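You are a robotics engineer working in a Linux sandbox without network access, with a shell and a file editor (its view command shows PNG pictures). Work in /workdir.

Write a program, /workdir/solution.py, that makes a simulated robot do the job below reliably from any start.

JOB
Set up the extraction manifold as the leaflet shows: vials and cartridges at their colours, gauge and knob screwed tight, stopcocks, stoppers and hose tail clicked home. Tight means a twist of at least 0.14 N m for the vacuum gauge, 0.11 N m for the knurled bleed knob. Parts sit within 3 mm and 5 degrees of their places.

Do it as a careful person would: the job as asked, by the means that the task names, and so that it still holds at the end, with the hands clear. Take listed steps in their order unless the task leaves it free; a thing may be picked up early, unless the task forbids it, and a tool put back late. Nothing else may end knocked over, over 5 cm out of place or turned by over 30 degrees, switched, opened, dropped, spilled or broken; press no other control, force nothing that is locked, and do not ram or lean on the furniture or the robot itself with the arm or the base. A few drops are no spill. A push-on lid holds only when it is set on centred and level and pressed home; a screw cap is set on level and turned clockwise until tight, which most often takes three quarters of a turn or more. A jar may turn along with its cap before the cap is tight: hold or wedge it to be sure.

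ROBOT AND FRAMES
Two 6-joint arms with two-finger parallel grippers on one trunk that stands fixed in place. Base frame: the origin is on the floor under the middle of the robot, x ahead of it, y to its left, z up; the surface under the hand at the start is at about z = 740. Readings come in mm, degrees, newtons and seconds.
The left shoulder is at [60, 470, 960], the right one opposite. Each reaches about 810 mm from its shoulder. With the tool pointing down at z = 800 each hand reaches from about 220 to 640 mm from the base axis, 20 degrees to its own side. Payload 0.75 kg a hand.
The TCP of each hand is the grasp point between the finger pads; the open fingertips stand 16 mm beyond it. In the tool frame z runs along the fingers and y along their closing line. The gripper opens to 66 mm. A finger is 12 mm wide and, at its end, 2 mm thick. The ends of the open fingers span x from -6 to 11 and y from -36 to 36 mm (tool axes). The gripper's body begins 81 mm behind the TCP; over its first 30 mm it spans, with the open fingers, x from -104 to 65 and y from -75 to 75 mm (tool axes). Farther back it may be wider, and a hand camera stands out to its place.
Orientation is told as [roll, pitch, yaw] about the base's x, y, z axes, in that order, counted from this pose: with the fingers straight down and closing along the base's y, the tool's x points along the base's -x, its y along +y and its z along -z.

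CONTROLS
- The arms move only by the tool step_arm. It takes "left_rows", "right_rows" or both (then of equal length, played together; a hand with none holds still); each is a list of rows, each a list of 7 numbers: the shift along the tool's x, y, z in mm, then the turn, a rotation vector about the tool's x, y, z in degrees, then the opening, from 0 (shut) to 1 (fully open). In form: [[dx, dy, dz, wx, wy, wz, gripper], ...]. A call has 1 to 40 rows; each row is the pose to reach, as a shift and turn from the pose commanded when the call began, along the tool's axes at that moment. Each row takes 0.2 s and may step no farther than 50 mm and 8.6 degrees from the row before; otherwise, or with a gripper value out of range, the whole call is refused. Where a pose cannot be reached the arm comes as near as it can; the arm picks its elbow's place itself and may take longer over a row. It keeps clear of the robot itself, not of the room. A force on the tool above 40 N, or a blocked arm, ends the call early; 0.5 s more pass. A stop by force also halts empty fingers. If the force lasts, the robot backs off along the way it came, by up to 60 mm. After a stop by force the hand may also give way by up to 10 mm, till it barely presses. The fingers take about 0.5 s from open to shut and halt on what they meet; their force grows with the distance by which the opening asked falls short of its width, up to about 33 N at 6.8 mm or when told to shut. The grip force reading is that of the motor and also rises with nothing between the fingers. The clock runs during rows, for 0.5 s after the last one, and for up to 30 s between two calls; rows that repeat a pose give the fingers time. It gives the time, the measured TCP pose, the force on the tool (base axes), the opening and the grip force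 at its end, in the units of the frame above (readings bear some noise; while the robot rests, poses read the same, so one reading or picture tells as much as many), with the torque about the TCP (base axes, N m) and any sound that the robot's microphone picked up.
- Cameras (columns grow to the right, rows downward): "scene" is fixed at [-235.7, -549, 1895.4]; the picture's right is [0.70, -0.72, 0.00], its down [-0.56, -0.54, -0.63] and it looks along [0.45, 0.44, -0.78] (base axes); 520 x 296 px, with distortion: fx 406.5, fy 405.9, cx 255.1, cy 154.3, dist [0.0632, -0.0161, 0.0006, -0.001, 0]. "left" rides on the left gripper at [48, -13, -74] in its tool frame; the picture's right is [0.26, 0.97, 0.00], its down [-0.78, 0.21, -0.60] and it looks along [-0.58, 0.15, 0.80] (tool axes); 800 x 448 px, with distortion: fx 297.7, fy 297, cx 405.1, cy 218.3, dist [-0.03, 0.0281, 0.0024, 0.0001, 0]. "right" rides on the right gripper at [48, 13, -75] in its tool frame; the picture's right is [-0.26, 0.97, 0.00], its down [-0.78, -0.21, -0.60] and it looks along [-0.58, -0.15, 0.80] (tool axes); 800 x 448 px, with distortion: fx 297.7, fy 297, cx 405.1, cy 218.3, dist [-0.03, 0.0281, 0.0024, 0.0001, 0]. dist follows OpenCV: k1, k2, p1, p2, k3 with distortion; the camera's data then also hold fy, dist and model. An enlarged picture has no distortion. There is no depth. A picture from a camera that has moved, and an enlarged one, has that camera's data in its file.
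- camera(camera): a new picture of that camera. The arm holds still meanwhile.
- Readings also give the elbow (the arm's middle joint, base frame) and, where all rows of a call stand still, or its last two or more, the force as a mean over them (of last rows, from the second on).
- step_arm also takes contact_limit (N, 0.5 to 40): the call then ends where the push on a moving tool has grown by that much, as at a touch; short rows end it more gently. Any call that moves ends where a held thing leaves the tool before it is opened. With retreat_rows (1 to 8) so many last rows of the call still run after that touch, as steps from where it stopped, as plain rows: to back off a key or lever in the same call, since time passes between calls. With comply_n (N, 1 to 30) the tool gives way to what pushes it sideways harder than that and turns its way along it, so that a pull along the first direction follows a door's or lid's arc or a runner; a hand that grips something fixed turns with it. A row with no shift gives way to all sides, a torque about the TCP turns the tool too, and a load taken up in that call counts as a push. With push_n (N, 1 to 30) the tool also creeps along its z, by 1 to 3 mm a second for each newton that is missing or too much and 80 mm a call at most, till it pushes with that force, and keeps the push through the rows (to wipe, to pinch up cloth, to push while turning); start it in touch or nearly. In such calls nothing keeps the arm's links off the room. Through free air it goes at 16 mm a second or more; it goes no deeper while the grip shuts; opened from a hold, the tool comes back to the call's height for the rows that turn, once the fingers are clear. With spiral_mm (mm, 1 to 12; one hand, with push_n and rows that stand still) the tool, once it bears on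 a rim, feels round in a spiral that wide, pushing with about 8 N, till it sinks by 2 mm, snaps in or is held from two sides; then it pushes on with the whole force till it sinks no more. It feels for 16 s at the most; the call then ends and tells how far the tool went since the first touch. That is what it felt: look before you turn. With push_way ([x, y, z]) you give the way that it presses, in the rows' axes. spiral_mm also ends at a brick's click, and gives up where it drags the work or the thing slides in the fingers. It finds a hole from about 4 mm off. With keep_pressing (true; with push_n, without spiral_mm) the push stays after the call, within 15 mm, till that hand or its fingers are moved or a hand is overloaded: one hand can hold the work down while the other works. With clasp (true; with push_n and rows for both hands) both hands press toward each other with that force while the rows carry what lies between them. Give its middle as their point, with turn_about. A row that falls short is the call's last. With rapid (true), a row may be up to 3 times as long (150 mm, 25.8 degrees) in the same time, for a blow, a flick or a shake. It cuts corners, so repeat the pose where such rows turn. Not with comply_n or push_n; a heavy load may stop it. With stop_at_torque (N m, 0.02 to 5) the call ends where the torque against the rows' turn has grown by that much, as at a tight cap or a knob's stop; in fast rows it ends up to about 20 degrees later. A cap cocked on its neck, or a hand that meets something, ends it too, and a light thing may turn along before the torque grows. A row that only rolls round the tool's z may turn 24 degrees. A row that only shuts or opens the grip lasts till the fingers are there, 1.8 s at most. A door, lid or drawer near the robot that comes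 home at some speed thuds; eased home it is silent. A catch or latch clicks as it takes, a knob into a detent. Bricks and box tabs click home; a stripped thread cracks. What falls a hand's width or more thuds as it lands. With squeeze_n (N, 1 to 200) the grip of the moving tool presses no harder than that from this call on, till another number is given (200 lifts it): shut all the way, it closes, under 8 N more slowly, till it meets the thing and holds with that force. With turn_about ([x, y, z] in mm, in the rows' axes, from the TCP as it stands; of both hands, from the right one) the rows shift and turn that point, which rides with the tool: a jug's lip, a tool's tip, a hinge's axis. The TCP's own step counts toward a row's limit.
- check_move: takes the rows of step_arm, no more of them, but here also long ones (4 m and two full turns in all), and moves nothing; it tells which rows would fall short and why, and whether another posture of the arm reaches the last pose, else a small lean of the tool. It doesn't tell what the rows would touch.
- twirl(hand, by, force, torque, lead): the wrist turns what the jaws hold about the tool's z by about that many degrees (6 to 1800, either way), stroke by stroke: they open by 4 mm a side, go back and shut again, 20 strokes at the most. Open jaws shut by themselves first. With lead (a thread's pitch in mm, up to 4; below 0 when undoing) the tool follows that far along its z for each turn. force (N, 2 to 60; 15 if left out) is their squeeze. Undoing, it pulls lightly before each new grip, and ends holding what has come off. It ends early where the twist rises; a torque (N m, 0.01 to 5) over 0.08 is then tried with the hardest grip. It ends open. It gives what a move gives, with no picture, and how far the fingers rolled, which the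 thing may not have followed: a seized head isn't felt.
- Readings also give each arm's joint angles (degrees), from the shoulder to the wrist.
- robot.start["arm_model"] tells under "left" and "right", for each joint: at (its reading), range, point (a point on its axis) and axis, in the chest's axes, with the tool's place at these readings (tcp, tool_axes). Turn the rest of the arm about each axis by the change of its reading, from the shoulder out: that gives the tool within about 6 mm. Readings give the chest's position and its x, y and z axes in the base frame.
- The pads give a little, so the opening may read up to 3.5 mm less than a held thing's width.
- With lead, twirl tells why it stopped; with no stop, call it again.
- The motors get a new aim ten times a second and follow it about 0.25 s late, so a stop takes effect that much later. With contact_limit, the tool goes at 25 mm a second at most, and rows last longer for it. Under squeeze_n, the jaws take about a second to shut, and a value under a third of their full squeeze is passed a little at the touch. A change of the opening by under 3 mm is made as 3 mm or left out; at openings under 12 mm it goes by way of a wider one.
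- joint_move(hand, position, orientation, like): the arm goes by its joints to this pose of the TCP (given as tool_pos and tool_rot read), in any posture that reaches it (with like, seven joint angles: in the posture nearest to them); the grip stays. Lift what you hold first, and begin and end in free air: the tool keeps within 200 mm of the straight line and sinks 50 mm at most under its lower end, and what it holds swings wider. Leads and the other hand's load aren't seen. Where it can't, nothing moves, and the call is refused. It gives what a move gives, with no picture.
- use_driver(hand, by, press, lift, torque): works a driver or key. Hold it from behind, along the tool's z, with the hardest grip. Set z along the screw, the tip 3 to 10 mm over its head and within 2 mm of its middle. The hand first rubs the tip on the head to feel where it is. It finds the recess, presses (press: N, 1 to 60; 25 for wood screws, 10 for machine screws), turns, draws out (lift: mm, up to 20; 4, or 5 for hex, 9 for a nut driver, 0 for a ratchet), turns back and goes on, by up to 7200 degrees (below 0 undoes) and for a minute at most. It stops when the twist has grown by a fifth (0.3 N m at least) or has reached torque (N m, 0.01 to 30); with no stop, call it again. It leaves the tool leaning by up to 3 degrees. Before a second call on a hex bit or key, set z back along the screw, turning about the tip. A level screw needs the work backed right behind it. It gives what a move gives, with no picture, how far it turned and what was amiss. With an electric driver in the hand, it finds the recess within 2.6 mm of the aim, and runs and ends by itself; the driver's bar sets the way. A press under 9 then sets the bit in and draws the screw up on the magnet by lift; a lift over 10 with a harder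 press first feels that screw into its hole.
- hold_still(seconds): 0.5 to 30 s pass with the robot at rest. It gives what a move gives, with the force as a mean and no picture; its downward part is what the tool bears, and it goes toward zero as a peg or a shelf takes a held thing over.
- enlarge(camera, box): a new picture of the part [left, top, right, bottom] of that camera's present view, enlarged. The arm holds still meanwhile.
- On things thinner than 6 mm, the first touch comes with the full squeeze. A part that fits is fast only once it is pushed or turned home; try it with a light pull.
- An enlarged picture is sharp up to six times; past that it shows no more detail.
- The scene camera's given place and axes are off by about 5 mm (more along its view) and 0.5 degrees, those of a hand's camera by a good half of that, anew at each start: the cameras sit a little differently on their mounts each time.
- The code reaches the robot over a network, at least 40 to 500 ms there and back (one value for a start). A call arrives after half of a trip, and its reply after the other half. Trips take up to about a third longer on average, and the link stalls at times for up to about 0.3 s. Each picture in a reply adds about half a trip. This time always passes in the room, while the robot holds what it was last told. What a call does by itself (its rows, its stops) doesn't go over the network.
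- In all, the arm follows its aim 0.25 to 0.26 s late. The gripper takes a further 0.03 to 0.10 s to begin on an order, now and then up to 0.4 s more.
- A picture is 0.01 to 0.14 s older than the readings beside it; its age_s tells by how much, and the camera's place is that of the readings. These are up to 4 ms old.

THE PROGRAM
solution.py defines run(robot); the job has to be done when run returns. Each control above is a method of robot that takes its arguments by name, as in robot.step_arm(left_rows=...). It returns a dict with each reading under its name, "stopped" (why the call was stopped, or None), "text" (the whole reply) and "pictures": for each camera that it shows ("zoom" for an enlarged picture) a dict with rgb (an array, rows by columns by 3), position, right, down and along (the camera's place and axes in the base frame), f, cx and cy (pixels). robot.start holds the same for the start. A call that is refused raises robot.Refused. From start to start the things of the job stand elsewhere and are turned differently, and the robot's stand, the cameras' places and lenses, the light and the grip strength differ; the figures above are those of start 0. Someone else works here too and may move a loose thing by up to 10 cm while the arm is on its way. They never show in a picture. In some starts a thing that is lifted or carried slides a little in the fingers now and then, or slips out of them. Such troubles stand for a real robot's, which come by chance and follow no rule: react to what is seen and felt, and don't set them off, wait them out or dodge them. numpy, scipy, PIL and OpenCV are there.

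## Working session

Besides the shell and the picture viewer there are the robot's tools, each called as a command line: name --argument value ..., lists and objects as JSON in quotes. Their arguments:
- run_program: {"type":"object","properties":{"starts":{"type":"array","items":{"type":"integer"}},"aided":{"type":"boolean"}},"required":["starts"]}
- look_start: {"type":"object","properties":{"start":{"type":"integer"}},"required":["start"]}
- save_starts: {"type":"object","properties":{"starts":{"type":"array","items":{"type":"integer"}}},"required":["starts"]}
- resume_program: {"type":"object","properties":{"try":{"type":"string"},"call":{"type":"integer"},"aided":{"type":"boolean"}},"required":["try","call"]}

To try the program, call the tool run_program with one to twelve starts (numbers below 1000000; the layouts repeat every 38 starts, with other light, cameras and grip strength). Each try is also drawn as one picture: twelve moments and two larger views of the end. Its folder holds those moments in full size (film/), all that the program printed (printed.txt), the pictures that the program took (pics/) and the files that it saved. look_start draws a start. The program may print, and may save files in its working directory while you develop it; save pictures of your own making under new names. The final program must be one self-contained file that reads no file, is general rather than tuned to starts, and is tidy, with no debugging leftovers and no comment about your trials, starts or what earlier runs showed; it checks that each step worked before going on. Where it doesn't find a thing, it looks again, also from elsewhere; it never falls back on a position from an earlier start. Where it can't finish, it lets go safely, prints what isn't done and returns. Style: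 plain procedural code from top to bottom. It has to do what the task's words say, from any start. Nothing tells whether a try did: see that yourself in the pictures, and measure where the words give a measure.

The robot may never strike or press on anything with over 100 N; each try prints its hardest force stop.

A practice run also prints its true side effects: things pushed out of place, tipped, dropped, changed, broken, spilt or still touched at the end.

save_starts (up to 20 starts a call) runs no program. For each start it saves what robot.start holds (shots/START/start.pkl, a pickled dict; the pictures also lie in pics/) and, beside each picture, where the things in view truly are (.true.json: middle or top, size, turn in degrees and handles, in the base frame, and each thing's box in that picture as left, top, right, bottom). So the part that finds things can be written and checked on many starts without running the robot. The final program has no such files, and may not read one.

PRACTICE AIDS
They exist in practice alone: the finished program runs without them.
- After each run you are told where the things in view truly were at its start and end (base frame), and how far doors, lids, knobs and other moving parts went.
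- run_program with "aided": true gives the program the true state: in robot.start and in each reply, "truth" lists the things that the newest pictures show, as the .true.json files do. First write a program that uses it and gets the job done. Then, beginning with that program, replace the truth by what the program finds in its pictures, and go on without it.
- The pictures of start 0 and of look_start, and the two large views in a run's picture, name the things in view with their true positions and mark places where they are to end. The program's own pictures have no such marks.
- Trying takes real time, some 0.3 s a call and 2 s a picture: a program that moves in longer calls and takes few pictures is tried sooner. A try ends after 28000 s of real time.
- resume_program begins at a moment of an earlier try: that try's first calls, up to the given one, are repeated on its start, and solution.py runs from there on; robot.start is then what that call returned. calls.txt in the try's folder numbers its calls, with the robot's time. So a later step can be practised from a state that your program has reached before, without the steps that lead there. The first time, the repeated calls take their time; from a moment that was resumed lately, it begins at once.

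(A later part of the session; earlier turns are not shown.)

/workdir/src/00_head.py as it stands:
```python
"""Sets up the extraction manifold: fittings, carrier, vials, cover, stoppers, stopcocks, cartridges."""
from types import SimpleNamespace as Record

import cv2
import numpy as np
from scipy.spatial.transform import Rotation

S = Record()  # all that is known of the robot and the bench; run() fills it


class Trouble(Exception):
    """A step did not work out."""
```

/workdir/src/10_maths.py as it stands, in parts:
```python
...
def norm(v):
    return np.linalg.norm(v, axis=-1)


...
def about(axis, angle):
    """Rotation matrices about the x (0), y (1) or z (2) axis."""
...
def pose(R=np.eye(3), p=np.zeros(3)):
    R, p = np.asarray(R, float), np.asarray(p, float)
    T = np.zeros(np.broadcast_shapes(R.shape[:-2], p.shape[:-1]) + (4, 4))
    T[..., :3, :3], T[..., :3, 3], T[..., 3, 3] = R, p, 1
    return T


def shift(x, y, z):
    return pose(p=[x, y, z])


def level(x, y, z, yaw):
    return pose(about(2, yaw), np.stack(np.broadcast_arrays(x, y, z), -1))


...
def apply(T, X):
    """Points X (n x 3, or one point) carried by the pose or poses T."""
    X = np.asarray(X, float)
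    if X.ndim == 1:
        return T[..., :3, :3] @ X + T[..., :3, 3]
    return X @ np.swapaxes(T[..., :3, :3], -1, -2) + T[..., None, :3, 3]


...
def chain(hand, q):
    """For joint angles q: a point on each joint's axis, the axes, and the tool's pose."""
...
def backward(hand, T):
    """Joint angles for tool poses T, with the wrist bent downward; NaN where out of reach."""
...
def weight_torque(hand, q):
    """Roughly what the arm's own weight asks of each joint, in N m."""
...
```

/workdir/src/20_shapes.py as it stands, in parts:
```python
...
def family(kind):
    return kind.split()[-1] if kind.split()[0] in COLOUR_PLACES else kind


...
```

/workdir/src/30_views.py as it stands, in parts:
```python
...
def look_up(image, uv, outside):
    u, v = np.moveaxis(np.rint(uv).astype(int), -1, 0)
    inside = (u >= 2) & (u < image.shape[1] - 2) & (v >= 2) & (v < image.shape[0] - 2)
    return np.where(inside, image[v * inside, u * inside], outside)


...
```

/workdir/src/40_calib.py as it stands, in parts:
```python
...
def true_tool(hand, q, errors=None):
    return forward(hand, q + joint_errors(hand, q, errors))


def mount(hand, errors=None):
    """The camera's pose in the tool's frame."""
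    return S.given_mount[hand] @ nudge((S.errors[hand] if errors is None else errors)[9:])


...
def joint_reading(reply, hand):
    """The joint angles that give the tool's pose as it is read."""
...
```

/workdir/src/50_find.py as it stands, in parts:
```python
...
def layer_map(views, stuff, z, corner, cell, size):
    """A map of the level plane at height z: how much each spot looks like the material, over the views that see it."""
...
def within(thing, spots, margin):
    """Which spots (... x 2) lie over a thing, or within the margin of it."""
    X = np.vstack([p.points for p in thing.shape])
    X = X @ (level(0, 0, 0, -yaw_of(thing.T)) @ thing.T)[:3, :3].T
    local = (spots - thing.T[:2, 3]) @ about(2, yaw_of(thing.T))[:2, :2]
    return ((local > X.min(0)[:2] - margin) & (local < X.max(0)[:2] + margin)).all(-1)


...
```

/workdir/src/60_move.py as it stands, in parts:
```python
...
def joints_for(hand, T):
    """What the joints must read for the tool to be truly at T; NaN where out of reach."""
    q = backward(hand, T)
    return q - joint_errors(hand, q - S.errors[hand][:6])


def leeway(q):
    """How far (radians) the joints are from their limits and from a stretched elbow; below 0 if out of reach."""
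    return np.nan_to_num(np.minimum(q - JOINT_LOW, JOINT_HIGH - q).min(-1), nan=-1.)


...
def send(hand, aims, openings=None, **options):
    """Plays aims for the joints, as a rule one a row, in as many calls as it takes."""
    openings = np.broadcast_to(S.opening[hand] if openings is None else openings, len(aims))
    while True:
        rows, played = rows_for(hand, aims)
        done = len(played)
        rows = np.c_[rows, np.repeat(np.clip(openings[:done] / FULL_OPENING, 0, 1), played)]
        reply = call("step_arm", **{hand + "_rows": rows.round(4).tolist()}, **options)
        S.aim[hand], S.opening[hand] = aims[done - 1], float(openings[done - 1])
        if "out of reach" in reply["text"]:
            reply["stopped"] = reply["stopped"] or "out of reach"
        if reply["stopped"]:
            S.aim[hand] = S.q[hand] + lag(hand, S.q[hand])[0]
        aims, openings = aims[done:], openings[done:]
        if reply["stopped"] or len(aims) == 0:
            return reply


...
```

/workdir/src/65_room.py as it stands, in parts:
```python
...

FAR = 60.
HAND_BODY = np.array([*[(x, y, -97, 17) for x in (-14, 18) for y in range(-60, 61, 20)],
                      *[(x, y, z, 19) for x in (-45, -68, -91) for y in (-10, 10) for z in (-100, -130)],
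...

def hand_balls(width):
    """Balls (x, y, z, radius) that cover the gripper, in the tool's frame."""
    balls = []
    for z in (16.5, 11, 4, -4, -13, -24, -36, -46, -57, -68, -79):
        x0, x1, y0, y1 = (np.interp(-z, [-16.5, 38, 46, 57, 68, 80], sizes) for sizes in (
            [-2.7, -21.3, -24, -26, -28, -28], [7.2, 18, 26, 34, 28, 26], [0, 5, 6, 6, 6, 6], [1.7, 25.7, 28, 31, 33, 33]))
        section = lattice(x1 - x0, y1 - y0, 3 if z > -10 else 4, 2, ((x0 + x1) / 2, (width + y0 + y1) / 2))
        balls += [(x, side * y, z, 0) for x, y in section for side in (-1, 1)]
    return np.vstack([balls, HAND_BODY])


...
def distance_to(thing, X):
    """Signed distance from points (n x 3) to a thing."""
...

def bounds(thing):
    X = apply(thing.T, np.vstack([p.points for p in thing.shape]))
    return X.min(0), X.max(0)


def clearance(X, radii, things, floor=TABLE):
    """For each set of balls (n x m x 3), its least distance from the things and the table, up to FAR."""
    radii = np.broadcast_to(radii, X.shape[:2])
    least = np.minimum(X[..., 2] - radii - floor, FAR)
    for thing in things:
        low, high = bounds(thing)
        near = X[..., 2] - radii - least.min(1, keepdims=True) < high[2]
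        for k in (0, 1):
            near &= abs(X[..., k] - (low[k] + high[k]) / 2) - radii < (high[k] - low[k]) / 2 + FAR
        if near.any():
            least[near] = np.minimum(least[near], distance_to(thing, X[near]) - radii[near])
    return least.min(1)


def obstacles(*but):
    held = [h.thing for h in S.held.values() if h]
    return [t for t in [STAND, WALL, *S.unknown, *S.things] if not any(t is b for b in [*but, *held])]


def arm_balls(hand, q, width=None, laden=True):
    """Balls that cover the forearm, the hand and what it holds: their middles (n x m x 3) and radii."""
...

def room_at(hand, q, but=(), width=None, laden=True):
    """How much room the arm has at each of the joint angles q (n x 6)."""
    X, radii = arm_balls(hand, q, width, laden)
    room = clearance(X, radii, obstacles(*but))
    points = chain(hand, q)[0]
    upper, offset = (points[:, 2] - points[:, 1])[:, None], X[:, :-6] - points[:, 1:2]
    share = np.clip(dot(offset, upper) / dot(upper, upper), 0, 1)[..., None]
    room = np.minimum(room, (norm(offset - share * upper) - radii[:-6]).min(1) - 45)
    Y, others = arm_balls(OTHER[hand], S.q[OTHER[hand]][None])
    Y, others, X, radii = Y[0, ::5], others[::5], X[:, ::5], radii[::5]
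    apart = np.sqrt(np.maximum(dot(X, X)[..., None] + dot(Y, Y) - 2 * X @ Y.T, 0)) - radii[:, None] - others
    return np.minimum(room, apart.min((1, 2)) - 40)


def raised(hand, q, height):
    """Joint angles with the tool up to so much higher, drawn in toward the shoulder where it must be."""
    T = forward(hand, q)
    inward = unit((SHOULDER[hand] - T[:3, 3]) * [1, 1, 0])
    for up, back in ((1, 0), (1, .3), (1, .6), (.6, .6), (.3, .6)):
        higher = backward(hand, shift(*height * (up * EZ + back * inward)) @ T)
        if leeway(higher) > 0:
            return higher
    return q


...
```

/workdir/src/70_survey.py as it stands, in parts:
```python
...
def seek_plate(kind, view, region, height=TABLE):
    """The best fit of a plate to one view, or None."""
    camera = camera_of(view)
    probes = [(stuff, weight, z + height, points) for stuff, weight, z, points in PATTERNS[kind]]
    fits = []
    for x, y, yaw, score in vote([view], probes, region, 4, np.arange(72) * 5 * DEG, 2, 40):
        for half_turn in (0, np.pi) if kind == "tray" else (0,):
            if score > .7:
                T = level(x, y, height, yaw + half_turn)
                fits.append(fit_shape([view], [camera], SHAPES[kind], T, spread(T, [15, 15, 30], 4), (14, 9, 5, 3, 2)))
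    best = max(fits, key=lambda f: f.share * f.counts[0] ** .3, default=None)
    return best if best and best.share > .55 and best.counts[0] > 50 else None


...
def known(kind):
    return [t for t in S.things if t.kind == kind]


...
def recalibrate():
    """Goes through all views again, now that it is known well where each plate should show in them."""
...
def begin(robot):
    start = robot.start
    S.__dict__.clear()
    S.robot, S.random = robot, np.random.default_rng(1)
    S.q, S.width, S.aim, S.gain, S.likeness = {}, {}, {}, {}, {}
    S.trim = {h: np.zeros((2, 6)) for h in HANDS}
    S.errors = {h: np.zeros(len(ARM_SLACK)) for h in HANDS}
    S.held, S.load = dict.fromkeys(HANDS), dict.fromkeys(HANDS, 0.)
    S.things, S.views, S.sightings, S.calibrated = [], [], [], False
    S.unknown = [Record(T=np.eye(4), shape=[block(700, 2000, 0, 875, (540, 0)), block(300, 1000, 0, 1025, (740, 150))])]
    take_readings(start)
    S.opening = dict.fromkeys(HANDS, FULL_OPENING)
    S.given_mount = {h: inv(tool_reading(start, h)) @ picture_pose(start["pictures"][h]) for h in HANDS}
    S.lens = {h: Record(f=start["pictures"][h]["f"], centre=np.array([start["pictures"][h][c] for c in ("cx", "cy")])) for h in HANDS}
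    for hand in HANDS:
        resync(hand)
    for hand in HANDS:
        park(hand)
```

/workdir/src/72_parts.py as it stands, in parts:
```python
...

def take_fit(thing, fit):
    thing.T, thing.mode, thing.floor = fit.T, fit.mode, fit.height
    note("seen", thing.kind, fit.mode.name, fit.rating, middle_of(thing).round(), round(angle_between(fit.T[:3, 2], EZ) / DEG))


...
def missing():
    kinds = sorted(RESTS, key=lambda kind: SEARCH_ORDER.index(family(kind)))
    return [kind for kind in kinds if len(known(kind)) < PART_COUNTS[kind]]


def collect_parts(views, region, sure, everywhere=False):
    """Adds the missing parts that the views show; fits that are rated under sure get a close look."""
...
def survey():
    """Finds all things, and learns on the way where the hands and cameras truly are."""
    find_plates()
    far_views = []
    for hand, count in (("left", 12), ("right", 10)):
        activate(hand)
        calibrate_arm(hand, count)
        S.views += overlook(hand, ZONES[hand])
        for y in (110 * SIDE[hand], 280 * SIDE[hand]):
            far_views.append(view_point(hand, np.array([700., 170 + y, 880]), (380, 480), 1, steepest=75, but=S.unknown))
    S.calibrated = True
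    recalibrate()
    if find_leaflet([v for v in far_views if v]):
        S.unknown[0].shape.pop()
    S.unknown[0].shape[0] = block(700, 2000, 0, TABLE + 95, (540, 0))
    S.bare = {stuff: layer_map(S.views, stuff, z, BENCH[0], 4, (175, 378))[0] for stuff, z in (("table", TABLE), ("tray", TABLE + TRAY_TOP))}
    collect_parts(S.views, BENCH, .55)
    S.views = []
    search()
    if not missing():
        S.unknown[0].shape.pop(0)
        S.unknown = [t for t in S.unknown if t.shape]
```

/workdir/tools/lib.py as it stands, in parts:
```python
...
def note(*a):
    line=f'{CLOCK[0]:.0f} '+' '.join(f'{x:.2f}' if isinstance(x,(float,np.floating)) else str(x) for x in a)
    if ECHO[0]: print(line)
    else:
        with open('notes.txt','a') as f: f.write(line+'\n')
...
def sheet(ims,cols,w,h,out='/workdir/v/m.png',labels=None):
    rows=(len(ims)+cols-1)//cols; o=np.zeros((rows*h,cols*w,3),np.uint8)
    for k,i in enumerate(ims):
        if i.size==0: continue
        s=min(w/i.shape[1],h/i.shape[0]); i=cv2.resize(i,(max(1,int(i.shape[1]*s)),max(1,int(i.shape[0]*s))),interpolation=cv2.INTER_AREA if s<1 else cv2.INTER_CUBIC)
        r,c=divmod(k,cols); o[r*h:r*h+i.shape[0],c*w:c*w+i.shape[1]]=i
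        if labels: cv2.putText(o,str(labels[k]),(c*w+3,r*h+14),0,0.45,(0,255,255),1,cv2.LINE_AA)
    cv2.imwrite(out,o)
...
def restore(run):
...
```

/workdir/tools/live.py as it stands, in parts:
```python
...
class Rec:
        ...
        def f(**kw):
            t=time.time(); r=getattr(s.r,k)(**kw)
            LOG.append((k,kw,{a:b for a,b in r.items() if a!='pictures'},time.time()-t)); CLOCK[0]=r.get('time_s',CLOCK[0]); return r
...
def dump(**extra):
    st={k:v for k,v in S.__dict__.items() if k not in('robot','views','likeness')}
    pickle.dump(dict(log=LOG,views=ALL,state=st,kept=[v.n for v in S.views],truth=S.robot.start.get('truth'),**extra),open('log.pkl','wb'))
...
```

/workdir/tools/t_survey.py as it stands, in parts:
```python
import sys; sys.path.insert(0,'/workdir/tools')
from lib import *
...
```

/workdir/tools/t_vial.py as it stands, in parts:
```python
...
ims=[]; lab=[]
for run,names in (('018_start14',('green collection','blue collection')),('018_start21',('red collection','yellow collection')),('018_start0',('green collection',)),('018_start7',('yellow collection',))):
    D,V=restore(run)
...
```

```bash
cd /workdir && cat > tools/t_model.py <<'E'
import sys; sys.path.insert(0,'/workdir/tools')
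from lib import *
import lib
ECHO[0]=False; os.chdir('/tmp'); P=[]
if not os.path.exists('/tmp/sight.pkl'):
  for run in ('018_start0','018_start7','018_start30','018_start8','018_start21'):
    D,V=restore(run); S.views=[v for v in V if 400<v.f<900]; S.things=[t for t in S.things if t.kind not in RESTS]
    ns=lib.note_sighting
    def n2(view,*a): ns(view,*a); S.sightings[-1].call=view.call; S.sightings[-1].f=view.f
    lib.note_sighting=n2; lib.recalibrate(); lib.note_sighting=ns
    for s in S.sightings:
        if s.plate:
            qs=[joint_reading(l[2],s.hand) for l in D['log'][:s.call] if l[0]=='step_arm'][-2:]; s.dir=np.sign(qs[1]-qs[0])
    P.append((S.errors,S.sightings,S.given_mount))
  pickle.dump(P,open('/tmp/sight.pkl','wb'))
P=pickle.load(open('/tmp/sight.pkl','rb'))
def feats(s):
    w=weight_torque(s.hand,s.q); F={}
    for j in range(6):
        F['w',j]=w[j]/[1,3,1,.3,.3,.05][j]; F['sgn',j]=np.tanh(w[j]/.03); F['dir',j]=s.dir[j]; F['sin',j]=np.sin(s.q[j]); F['cos',j]=np.cos(s.q[j]); F['lin',j]=s.q[j]
    return F
rows=[]
for errors,SS,gm in P:
    S.errors=errors; S.given_mount=gm; SS=[s for s in SS if s.plate and s.misfit<10]; stays=list({id(s.stay):0 for s in SS}); A=[];b=[];X={}
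    for s in SS:
        k=HANDS.index(s.hand); f=lambda e:gap(s.stay.T,true_tool(s.hand,s.q,e)@mount(s.hand,e)@s.seen); m=f(errors[s.hand]); sl=np.stack([(f(errors[s.hand]+d)-m)/1e-3 for d in np.diag(ARM_SLACK*1e-3)],-1)
        J=np.zeros((6,54)); J[:,15*k:15*k+15]=sl; J[:,30+6*stays.index(id(s.stay)):][:,:6]=-np.eye(6)*[30,30,2,.002,.002,.5]; W=s.weights/np.sqrt(1+(s.misfit/5)**2); A.append(W@J); b.append(-W@m)
        F=feats(s)
        for key,v in F.items():
            c=np.zeros((6,2)); c[:,k]=sl[:,key[1]]/3*.4*v; X.setdefault(key,[]).append(W@c)
        C=inv(s.stay.T)@true_tool(s.hand,s.q); T=inv(s.seen)
        for name,dm in (('focal',np.r_[T[:3,2]*s.seen[2,3]*.005,0,0,0]),):
            c=np.zeros((6,2)); c[:,k]=dm; X.setdefault((name,0),[]).append(W@c)
    rows.append((np.vstack(A),np.concatenate(b),{k:np.vstack(v) for k,v in X.items()}))
def cost(keys,show=False):
    out=[]
    for A,b,X in rows:
        M=np.hstack([A]+[X[k] for k in keys]); N=M.T@M+np.eye(M.shape[1]); x=np.linalg.solve(N,M.T@b); out.append(((M@x-b)**2).sum()+x@x+np.linalg.slogdet(N)[1])
        if show: print(np.round(x[54:]*.4,2),len(b),round(((M@x-b)**2).sum()))
    return np.array(out)
keys=[]
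for it in range(6):
    base=cost(keys); g=sorted(((cost(keys+[k])-base).sum(),k) for k in rows[0][2] if k not in keys); print(base.round(),[(round(a),k) for a,k in g[:5]]); keys.append(g[0][1])
cost(keys,True)
E
rm -f /tmp/sight.pkl; python tools/t_model.py
```

```text
[514. 517. 630. 510. 538.] [(-7, ('sin', 3)), (-6, ('lin', 3)), (-4, ('w', 3)), (0, ('sgn', 0)), (0, ('w', 0))]
[521. 521. 637. 492. 530.] [(0, ('sgn', 0)), (0, ('w', 0)), (0, ('sgn', 1)), (0, ('sgn', 2)), (2, ('w', 1))]
[521. 521. 637. 492. 530.] [(0, ('w', 0)), (0, ('sgn', 1)), (0, ('sgn', 2)), (2, ('w', 1)), (3, ('sin', 1))]
[521. 521. 637. 492. 530.] [(0, ('sgn', 1)), (0, ('sgn', 2)), (2, ('w', 1)), (3, ('sin', 1)), (4, ('focal', 0))]
[521. 521. 637. 492. 530.] [(0, ('sgn', 2)), (2, ('w', 1)), (3, ('sin', 1)), (4, ('focal', 0)), (6, ('lin', 1))]
[521. 521. 637. 492. 530.] [(2, ('w', 1)), (3, ('sin', 1)), (4, ('focal', 0)), (6, ('lin', 1)), (7, ('lin', 3))]
[ 0.02 -0.01  0.    0.    0.    0.    0.01 -0.    0.   -0.   -0.02  0.  ] 234 154
[-0.01 -0.15  0.    0.    0.    0.    0.   -0.    0.    0.    0.    0.  ] 258 140
[-0.01  0.04  0.    0.    0.    0.    0.    0.   -0.    0.    0.   -0.01] 330 249
[-0.39 -0.03  0.    0.    0.    0.   -0.01  0.    0.    0.    0.01 -0.01] 168 138
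[-0.23 -0.15  0.    0.    0.    0.   -0.01 -0.01 -0.    0.    0.02  0.01] 264 163
```

```bash
cd /workdir && python - <<'E'
p='src/70_survey.py'; s=open(p).read()
s=s.replace('''    best = max(fits, key=lambda f: f.share * f.counts[0] ** .3, default=None)
    return best if best and best.share > .55 and best.counts[0] > 50 else None''','''    others = [t for t in S.things if t.kind in PLATES and t.kind != kind and t.T[2, 3] > height - 30]
    fits = [f for f in fits if f.counts[0] > 50 and f.share > (.7 if kind in ("cover", "carrier") else .55)
            and abs(f.T[2, 3] - height) < 30 and all(norm(f.T[:2, 3] - t.T[:2, 3]) > 70 for t in others)]
    return max(fits, key=lambda f: f.share * f.counts[0] ** .3, default=None)''')
open(p,'w').write(s)
E
cat > src/75_grips.py <<'E'


# ------------------------------------------------------------------ choosing grips

# Where each thing can be held: a round piece's radius, and its lower and upper end.
HOLDS = {"carrier": [(9, 58, 94)], "cover": [(11.9, 40, 61.5)], "vial": [(14.1, 50, 92)], "cartridge": [(11.35, 22, 78)],
         "stopcock": [(5.95, 8, 37.5)], "stopper": [(6.5, 8, 24.5)], "hose tail": [(8, .5, 14), (5, 20, 38)],
         "knob": [(12.8, 12.5, 23)], "gauge": [(22, 15.6, 36)]}
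AZIMUTHS = pose(about(2, np.arange(24) * 15 * DEG))
FINGERTIP, PAD_MIDDLE, STAND_OFF = 16.5, 1.8, 40.
CLOSED_BLADE = np.array([(x, z) for z in np.arange(FINGERTIP, -40, -2.5)
                         for x in np.linspace(-2.7 - .34 * (FINGERTIP - z), 7.2 + .2 * (FINGERTIP - z), 5 + int((FINGERTIP - z) / 6))])


def pad_length(G, radius, low, high):
    """How long a stretch of a piece's axis lies between the pads when the thing has the pose G in the tool's frame."""
    x, _, z = apply(G, np.arange(low + .25, high, .5)[:, None] * EZ).T
    return .5 * ((z < FINGERTIP - .5) & (z > -12) & (x > -2.7 - .2 * (FINGERTIP - z)) & (x < 7.2 + .15 * (FINGERTIP - z))).sum()


def grips_for(kind):
    """The ways to hold a kind of thing: its poses in the tool's frame, by grip and azimuth, with their costs."""
    name = family(kind)
    if name in S.grips:
        return S.grips[name]
    found = []
    for radius, low, high in HOLDS[name]:
        wider = Record(T=np.eye(4), shape=[p for p in SHAPES[kind] if p.solid and abs(p.points[:, :2]).max() > radius + .6])
        balls = np.vstack([hand_balls(2 * radius + 1), *[np.insert(CLOSED_BLADE, [1, 2], [y, 0], 1) for y in (-radius - .5, radius + .5)]])
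        azimuths = AZIMUTHS if name in ("stopcock", "cover", "carrier") else AZIMUTHS[:1]
        for tilt in np.arange(-6, 7) * 10 if kind in PLATES else np.arange(-15, 19) * 10:
            alike = []
            for depth in (1.5, 4, 8, 14) if abs(tilt % 180 - 90) < 70 else (8,):
                for height in np.linspace(low + 3, high - 3, 2 + int(min(high - low, 36) / 7)):
                    G = shift(PAD_MIDDLE, 0, FINGERTIP - depth) @ pose(about(1, np.pi + tilt * DEG)) @ shift(0, 0, -height)
                    length = pad_length(G, radius, low, high)
                    palm = apply(G, [[0, 0, 0], [0, 0, HEIGHT[kind]]])[:, 2].min()
                    if length >= 6 and palm > -62 and all(norm(G[:3, 3] - other[:3, 3]) > 3 for other in alike):
                        alike.append(G)
                        free = clearance(apply(inv(G @ azimuths), balls[:, :3]), balls[:, 3], [wider] * bool(wider.shape), -1e3) > 1.2
                        cost = 14 / length + 1.2 / (depth * abs(np.cos(tilt * DEG)) * .5 + depth * .5 + 1) + (radius == 5)
                        if free.any():
                            found.append((G @ AZIMUTHS, np.where(free, cost, np.inf) + np.zeros(24), radius, tilt, height))
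    S.grips[name] = Record(**dict(zip(("G", "cost", "radius", "tilt", "height"), map(np.array, zip(*found)))))
    return S.grips[name]


def opening_for(radius, play=7.):
    return min(FULL_OPENING, 2 * (radius + play))


def rate_tools(hand, T, opening, lift, but, laden=False):
    """Costs of tool poses T (n x 4 x 4) that the hand must reach from behind and from above; inf where it can't."""
    cost, balls = np.full(len(T), np.inf), hand_balls(opening)
    good = np.flatnonzero((balls[:, :3] @ T[:, 2, :3].T + T[:, 2, 3] - balls[:, 3:] * 1.15).min(0) > TABLE + .2)
    good = good[leeway(backward(hand, T[good])) > 0]
    T = T[good]
    q = joints_for(hand, np.stack([T, T @ shift(0, 0, -STAND_OFF), shift(0, 0, lift) @ T]))
    free = leeway(q).min(0)
    keep = (free > 3 * DEG) & (abs(q - q[0]).max((0, 2)) < 50 * DEG)
    good, q, free = good[keep], q[:, keep], free[keep]
    if len(good):
        fingers, body = room_at(hand, q[0], but, opening, False, True)
        keep = (fingers > 0) & (body > 3)
        good, q, free, fingers, body = good[keep], q[:, keep], free[keep], fingers[keep], body[keep]
    if len(good):
        away = np.minimum(*[room_at(hand, stop, but, opening, False) for stop in q[1:]])
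        stretch = np.maximum(42 * DEG - q[0, :, 2], 0) / (20 * DEG)
        cost[good] = np.where(away > 3, 3 / (fingers + 2) + 10 / (body + 1) + 8 / (abs(away) + 1) + stretch ** 2
                              + (np.maximum(14 * DEG - free, 0) / (8 * DEG)) ** 2 + (q[0, :, 3] / 2) ** 2, np.inf)
    return cost


def rate_grips(thing, places, hand, allowed, lift, but):
    """Costs (place, grip, azimuth) of a hand's having the thing at the places, with those grips that are allowed."""
    grips = grips_for(thing.kind)
    cost = np.full((len(places), *grips.cost.shape), np.inf)
    for radius in set(grips.radius):
        chosen = np.broadcast_to(allowed, grips.cost.shape) & (grips.radius == radius)[:, None]
        T = places[:, None] @ inv(grips.G[chosen])
        cost[:, chosen] = rate_tools(hand, T.reshape(-1, 4, 4), opening_for(radius), lift, but).reshape(T.shape[:2])
    return cost


def ease_of_setting(thing):
    """What each grip costs, beyond its room, when the thing is to be set into or onto something."""
    tilt = grips_for(thing.kind).tilt[:, None]
    return np.where(abs(tilt) <= 70, (tilt / 45) ** 2 + .5 * (tilt < 0), np.inf)


def free_holes(thing):
    """The thing's poses in those holes of the tray that are empty."""
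    tray, poses = known("tray")[0], []
    for mode in RESTS.get(thing.kind, []):
        for x, y in TRAY_HOLES if mode.sunk else []:
            T = tray.T @ shift(x, y, TRAY_TOP) @ mode.T
            if not any(within(t, T[:2, 3], 12) for t in S.things if t.kind in RESTS):
                poses.append(Record(T=T, mode=mode, floor=tray.T[2, 3] + TRAY_TOP, plate=tray, cost=0.))
    return poses


def free_spots(thing, count):
    """Some of the thing's poses on bare spots of the table and the tray."""
    spots = S.random.uniform(*BENCH, (6000, 2))
    ring = spots[:, None] + np.r_[[[0, 0]], CIRCLE[::3], CIRCLE[::6] / 2] * (HEIGHT[thing.kind] / 2 + 16)
    tray = known("tray")[0]
    on_tray = within(tray, ring, -2).all(1)
    floor = np.where(on_tray, tray.T[2, 3] + TRAY_TOP, TABLE)
    level_ground = look_up(S.table_top, (spots[:, None] + CIRCLE[::4] * (HEIGHT[thing.kind] / 2 + 30) - BENCH[0]) / 4, 0).all(1)
    X = np.concatenate([ring, np.broadcast_to(floor[:, None, None] + 5, (*ring.shape[:2], 1))], 2)
    room = clearance(X, 0, obstacles(thing), 0)
    apart = np.max([norm(spots - SHOULDER[h][:2]) for h in HANDS], 0)
    good = np.flatnonzero((on_tray | level_ground) & (room > 4))
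    good = good[np.argsort(apart[good] + S.random.uniform(0, 160, len(good)))[:count]]
    modes = [m for m in RESTS[thing.kind] if m.name in SET_DOWN[family(thing.kind)]]
    return [Record(T=level(*spots[k], floor[k], S.random.uniform(0, 2 * np.pi)) @ mode.T, mode=mode, floor=floor[k], plate=None,
                   cost=(mode.name != "upright") * 2 + on_tray[k] * 1.5)
            for k in good for mode in [modes[S.random.integers(len(modes))]]]


SET_DOWN = {"vial": ["upright", "lying"], "cartridge": ["lying"], "stopcock": ["lying"], "stopper": ["lying"],
            "gauge": ["upright", "lying"], "knob": ["upright", "lying"], "hose tail": ["upright", "leaning"]}


def plan(thing, goal, tried=()):
    """The next move on a thing's way to its goal: the hand, its grip, and the stop to make first (or None)."""
    grips = grips_for(thing.kind)
    turning = {"stopcock": 2.5, "cover": np.inf, "carrier": np.inf}.get(thing.kind, 0.)

    def onward(cost, turning):
        return np.minimum(cost, cost.min(-1, keepdims=True) + turning)

    take, deliver = {}, {}
    for hand in HANDS:
        take[hand] = grips.cost + rate_grips(thing, thing.T[None], hand, np.isfinite(grips.cost), 25, [thing])[0]
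        ease = ease_of_setting(thing)
        deliver[hand] = onward(ease + rate_grips(thing, goal.T[None], hand, np.isfinite(ease), goal.lift, [thing])[0], turning)
    for hand, G in tried:
        take[hand] += 2 * np.exp(-(norm(gap(G, grips.G)[..., 3:]) / .4) ** 2)
    moves = [(cost.min(), hand, cost, None) for hand in HANDS for cost in [take[hand] + deliver[hand]]]

    def by_way_of(stops):
        places = np.array([stop.T for stop in stops])
        setting = np.array([ease_of_setting(thing) if stop.plate else 0 * grips.tilt[:, None] for stop in stops])
        give = {h: setting + rate_grips(thing, places, h, np.isfinite(take[h]).any(1, keepdims=True), 25, [thing]) for h in HANDS}
        rest = np.min([(grips.cost + deliver[h] + rate_grips(thing, places, h, np.isfinite(grips.cost + deliver[h]), 25, [thing])).min((1, 2))
                       for h in HANDS], 0)
        if not stops[0].plate and not np.isfinite(rest).any():
            rest = 30 + np.min([norm(places[:, :2, 3] - goal.T[:2, 3])], 0) / 50
        return [(cost.min() + stop.cost + rest[k] + 1, h, cost, stop) for h in HANDS for k, stop in enumerate(stops)
                for cost in [take[h] + onward(give[h][k], 0)]]

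    if thing.kind in RESTS:
        holes = sorted(free_holes(thing), key=lambda s: norm(s.T[:3, 3] - SHOULDER["left"]))[:3]
        for stops, worth in ((holes, 12), (free_spots(thing, 24), 16), (free_spots(thing, 80), 24)):
            if stops and min(m[0] for m in moves) > worth:
                moves += by_way_of(stops)
    total, hand, cost, stop = min(moves, key=lambda m: m[0])
    if not np.isfinite(total):
        raise Trouble(f"no grip for the {thing.kind}")
    k, a = np.unravel_index(cost.argmin(), cost.shape)
    note("plan", thing.kind, hand, "tilt", grips.tilt[k], "height", grips.height[k], "grip", grips.cost[k, a], "take", take[hand][k, a], "total", total,
         "direct", min(m[0] for m in moves[:2]), stop and (stop.mode.name, stop.T[:3, 3].round()))
    return Record(hand=hand, G=grips.G[k, a], radius=grips.radius[k], stop=stop, cost=total)
E
python - <<'E'
p='/workdir/src/65_room.py'; s=open(p).read()
s=s.replace('''def clearance(X, radii, things, floor=TABLE):
    """For each set of balls (n x m x 3), its least distance from the things and the table, up to FAR."""
    radii = np.broadcast_to(radii, X.shape[:2])
    least = np.minimum(X[..., 2] - radii - floor, FAR)
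    for thing in things:
        low, high = bounds(thing)
        near = X[..., 2] - radii - least.min(1, keepdims=True) < high[2]
        for k in (0, 1):
            near &= abs(X[..., k] - (low[k] + high[k]) / 2) - radii < (high[k] - low[k]) / 2 + FAR
        if near.any():
            least[near] = np.minimum(least[near], distance_to(thing, X[near]) - radii[near])
    return least.min(1)
''','''def clearance(X, radii, things, floor=TABLE):
    """For each set of balls (n x m x 3), its least distance from the things and the table, up to FAR."""
    radii = np.broadcast_to(np.float32(radii), X.shape[1])
    X = np.ascontiguousarray(np.moveaxis(X, 2, 0), np.float32)
    lowest, highest = (X - radii).min(2).T, (X + radii).max(2).T
    least = np.minimum(lowest[:, 2] - floor, FAR)
    for thing in things:
        low, high = np.float32(bounds(thing))
        sets = np.flatnonzero(np.maximum(low - highest, lowest - high).max(1) < least)
        Y = X[:, sets]
        apart = (abs(Y - (low + high)[:, None, None] / 2) - (high - low)[:, None, None] / 2).max(0) - radii
        near = apart < least[sets, None]
        if near.any():
            apart[~near] = FAR
            apart[near] = distance_to(thing, Y[:, near].T) - radii[near.nonzero()[1]]
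            least[sets] = np.minimum(least[sets], apart.min(1))
    return least
''')
a=s.index('def room_at'); b=s.index('def raised')
s=s[:a]+'''def room_at(hand, q, but=(), width=None, laden=True, split=False):
    """How much room the arm has at each of the joint angles q (n x 6); if split, the fingertips and the rest."""
    X, radii = arm_balls(hand, q, width, laden)
    things = obstacles(*but)
    tips, room = clearance(X[:, :TIP_BALLS], 0, things), clearance(X[:, TIP_BALLS:], radii[TIP_BALLS:], things)
    X, radii = X[:, ::4], radii[::4]
    points = chain(hand, q)[0]
    upper, offset = (points[:, 2] - points[:, 1])[:, None], X[:, :-2] - points[:, 1:2]
    share = np.clip(dot(offset, upper) / dot(upper, upper), 0, 1)[..., None]
    room = np.minimum(room, (norm(offset - share * upper) - radii[:-2]).min(1) - 45)
    Y, others = arm_balls(OTHER[hand], S.q[OTHER[hand]][None])
    Y, others = Y[0, ::5], others[::5]
    if not split and (np.maximum(Y.min(0) - X.max((0, 1)), X.min((0, 1)) - Y.max(0)) < 200).all():
        apart = np.sqrt(np.maximum(dot(X, X)[..., None] + dot(Y, Y) - 2 * X @ Y.T, 0)) - radii[:, None] - others
        room = np.minimum(room, apart.min((1, 2)) - 40)
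    return (tips, room) if split else np.minimum(tips, room)


'''+s[b:]
s=s.replace('''FAR = 60.
''','''FAR, TIP_BALLS = 60., 64
''')
s=s.replace('''def bounds(thing):
    X = apply(thing.T, np.vstack([p.points for p in thing.shape]))
    return X.min(0), X.max(0)''','''def bounds(thing):
    least, most = np.min([p.least for p in thing.shape], 0), np.max([p.most for p in thing.shape], 0)
    middle, half = apply(thing.T, (least + most) / 2), abs(thing.T[:3, :3]) @ (most - least) / 2
    return middle - half, middle + half''')
s=s.replace('''def hand_balls(width):''','''@lru_cache(64)
def hand_balls(width):''')
open(p,'w').write(s)
p='/workdir/src/00_head.py'; s=open(p).read()
s=s.replace("from types import","from functools import lru_cache\nfrom types import"); open(p,'w').write(s)
p='/workdir/src/70_survey.py'; s=open(p).read()
s=s.replace("S.things, S.views, S.sightings, S.calibrated = [], [], [], False","S.things, S.views, S.sightings, S.calibrated, S.grips = [], [], [], False, {}"); open(p,'w').write(s)
p='/workdir/src/72_parts.py'; s=open(p).read()
s=s.replace('''    S.bare = {stuff: layer_map(S.views, stuff, z, BENCH[0], 4, (175, 378))[0] for stuff, z in (("table", TABLE), ("tray", TABLE + TRAY_TOP))}
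''','''    S.table_top = table_top(S.views)
''')
s=s.replace('''def take_fit(''','''def table_top(views):
    """A map of the bench, in cells of 4 mm, that tells where the table's top is."""
    looks = (layer_map(views, "table", TABLE, BENCH[0], 4, (175, 378))[0] > .5).astype(np.uint8)
    _, labels, areas, _ = cv2.connectedComponentsWithStats(cv2.morphologyEx(looks, cv2.MORPH_OPEN, np.ones((5, 5), np.uint8)))
    large = (areas[labels, 4] > 600) & (labels > 0)
    return cv2.fillConvexPoly(0 * looks, cv2.convexHull(cv2.findNonZero(large.astype(np.uint8))), 1)


def take_fit(''')
open(p,'w').write(s)
p='/workdir/tools/live.py'; s=open(p).read(); s=s.replace("'bare'","'table_top'"); open(p,'w').write(s)
E
cat > tools/mkwarm.py <<'E'
"""dev: builds runs/W_startN/log.pkl, a surveyed state, from a recorded survey (missing vials filled in from the truth)"""
import sys; sys.path.insert(0,'/workdir/tools')
from lib import *
import lib
ims=[]
for n in map(int,sys.argv[2:]):
    D,V=restore(f'{sys.argv[1]}_start{n}'); S.views=[v for v in V if v.f<600 and v.n<46 and (v.f>400 or v.n<9)]; ECHO[0]=False; os.chdir('/tmp')
    S.things=[t for t in S.things if t.kind not in RESTS]; lib.recalibrate(); S.table_top=table_top(S.views); ims.append(np.dstack([S.table_top*100,layer_map(S.views,'table',TABLE,BENCH[0],4,(175,378))[0]*255,S.table_top*100]).astype(np.uint8)[::-1])
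    lib.inspect=lambda *a:None; collect_parts(S.views,BENCH,.55)
    for k in missing():
        o=[o for o in D['truth'] if all(w in o['name'].split() for w in k.split())][0]; print(n,'filled',k)
        S.things.append(Record(kind=k,shape=SHAPES[k],home=None,T=shift(*o['centre'][:2],740),mode=RESTS[k][0],floor=TABLE))
    S.unknown=[]; os.makedirs(f'/workdir/runs/W_start{n}',exist_ok=True)
    pickle.dump(dict(state={k:v for k,v in S.__dict__.items() if k not in('views','likeness')},views=[],kept=[],truth=D['truth']),open(f'/workdir/runs/W_start{n}/log.pkl','wb'))
sheet(ims,len(ims),175,378,out=f'/workdir/v/m{sys.argv[2]}.png')
E
(python tools/mkwarm.py 018 0 7 > /tmp/a.txt 2>&1 &) ; python tools/mkwarm.py 018 30 8 21; cat /tmp/a.txt
```

```text
30 filled yellow vial
30 filled blue vial
21 filled red vial
0 filled yellow cartridge
0 filled green vial
7 filled yellow vial
```

View /workdir/v/m30.png

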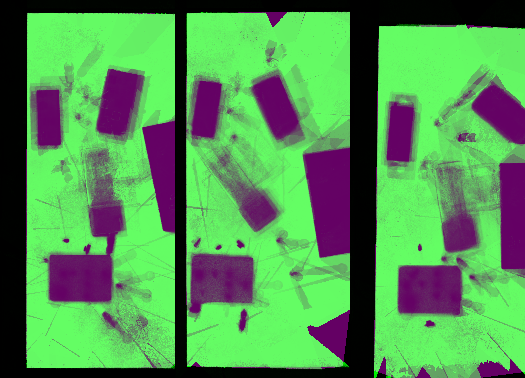

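```bash
cd /workdir && ls && wc -l src/*.py tools/*.py
```

```text
cal1.pkl
pics
runs
shots
solution.py
src
start0
tools
v
    15 src/00_head.py
   177 src/10_maths.py
   158 src/20_shapes.py
   211 src/30_views.py
   108 src/40_calib.py
   202 src/50_find.py
   177 src/60_move.py
   170 src/65_room.py
   233 src/70_survey.py
   151 src/72_parts.py
   164 src/75_grips.py
    89 tools/ana.py
    21 tools/cal1.py
    57 tools/cal2.py
    29 tools/collect.py
    50 tools/dev.py
    21 tools/layouts.py
    93 tools/lib.py
    44 tools/live.py
    15 tools/mkwarm.py
    41 tools/mock.py
    14 tools/mont.py
    24 tools/recal.py
    13 tools/t_leaf.py
    44 tools/t_model.py
    41 tools/t_parts.py
    41 tools/t_plates.py
    27 tools/t_seek.py
     9 tools/t_stiff.py
    13 tools/t_stiff2.py
    12 tools/t_survey.py
    11 tools/t_vial.py
  2475 total
```

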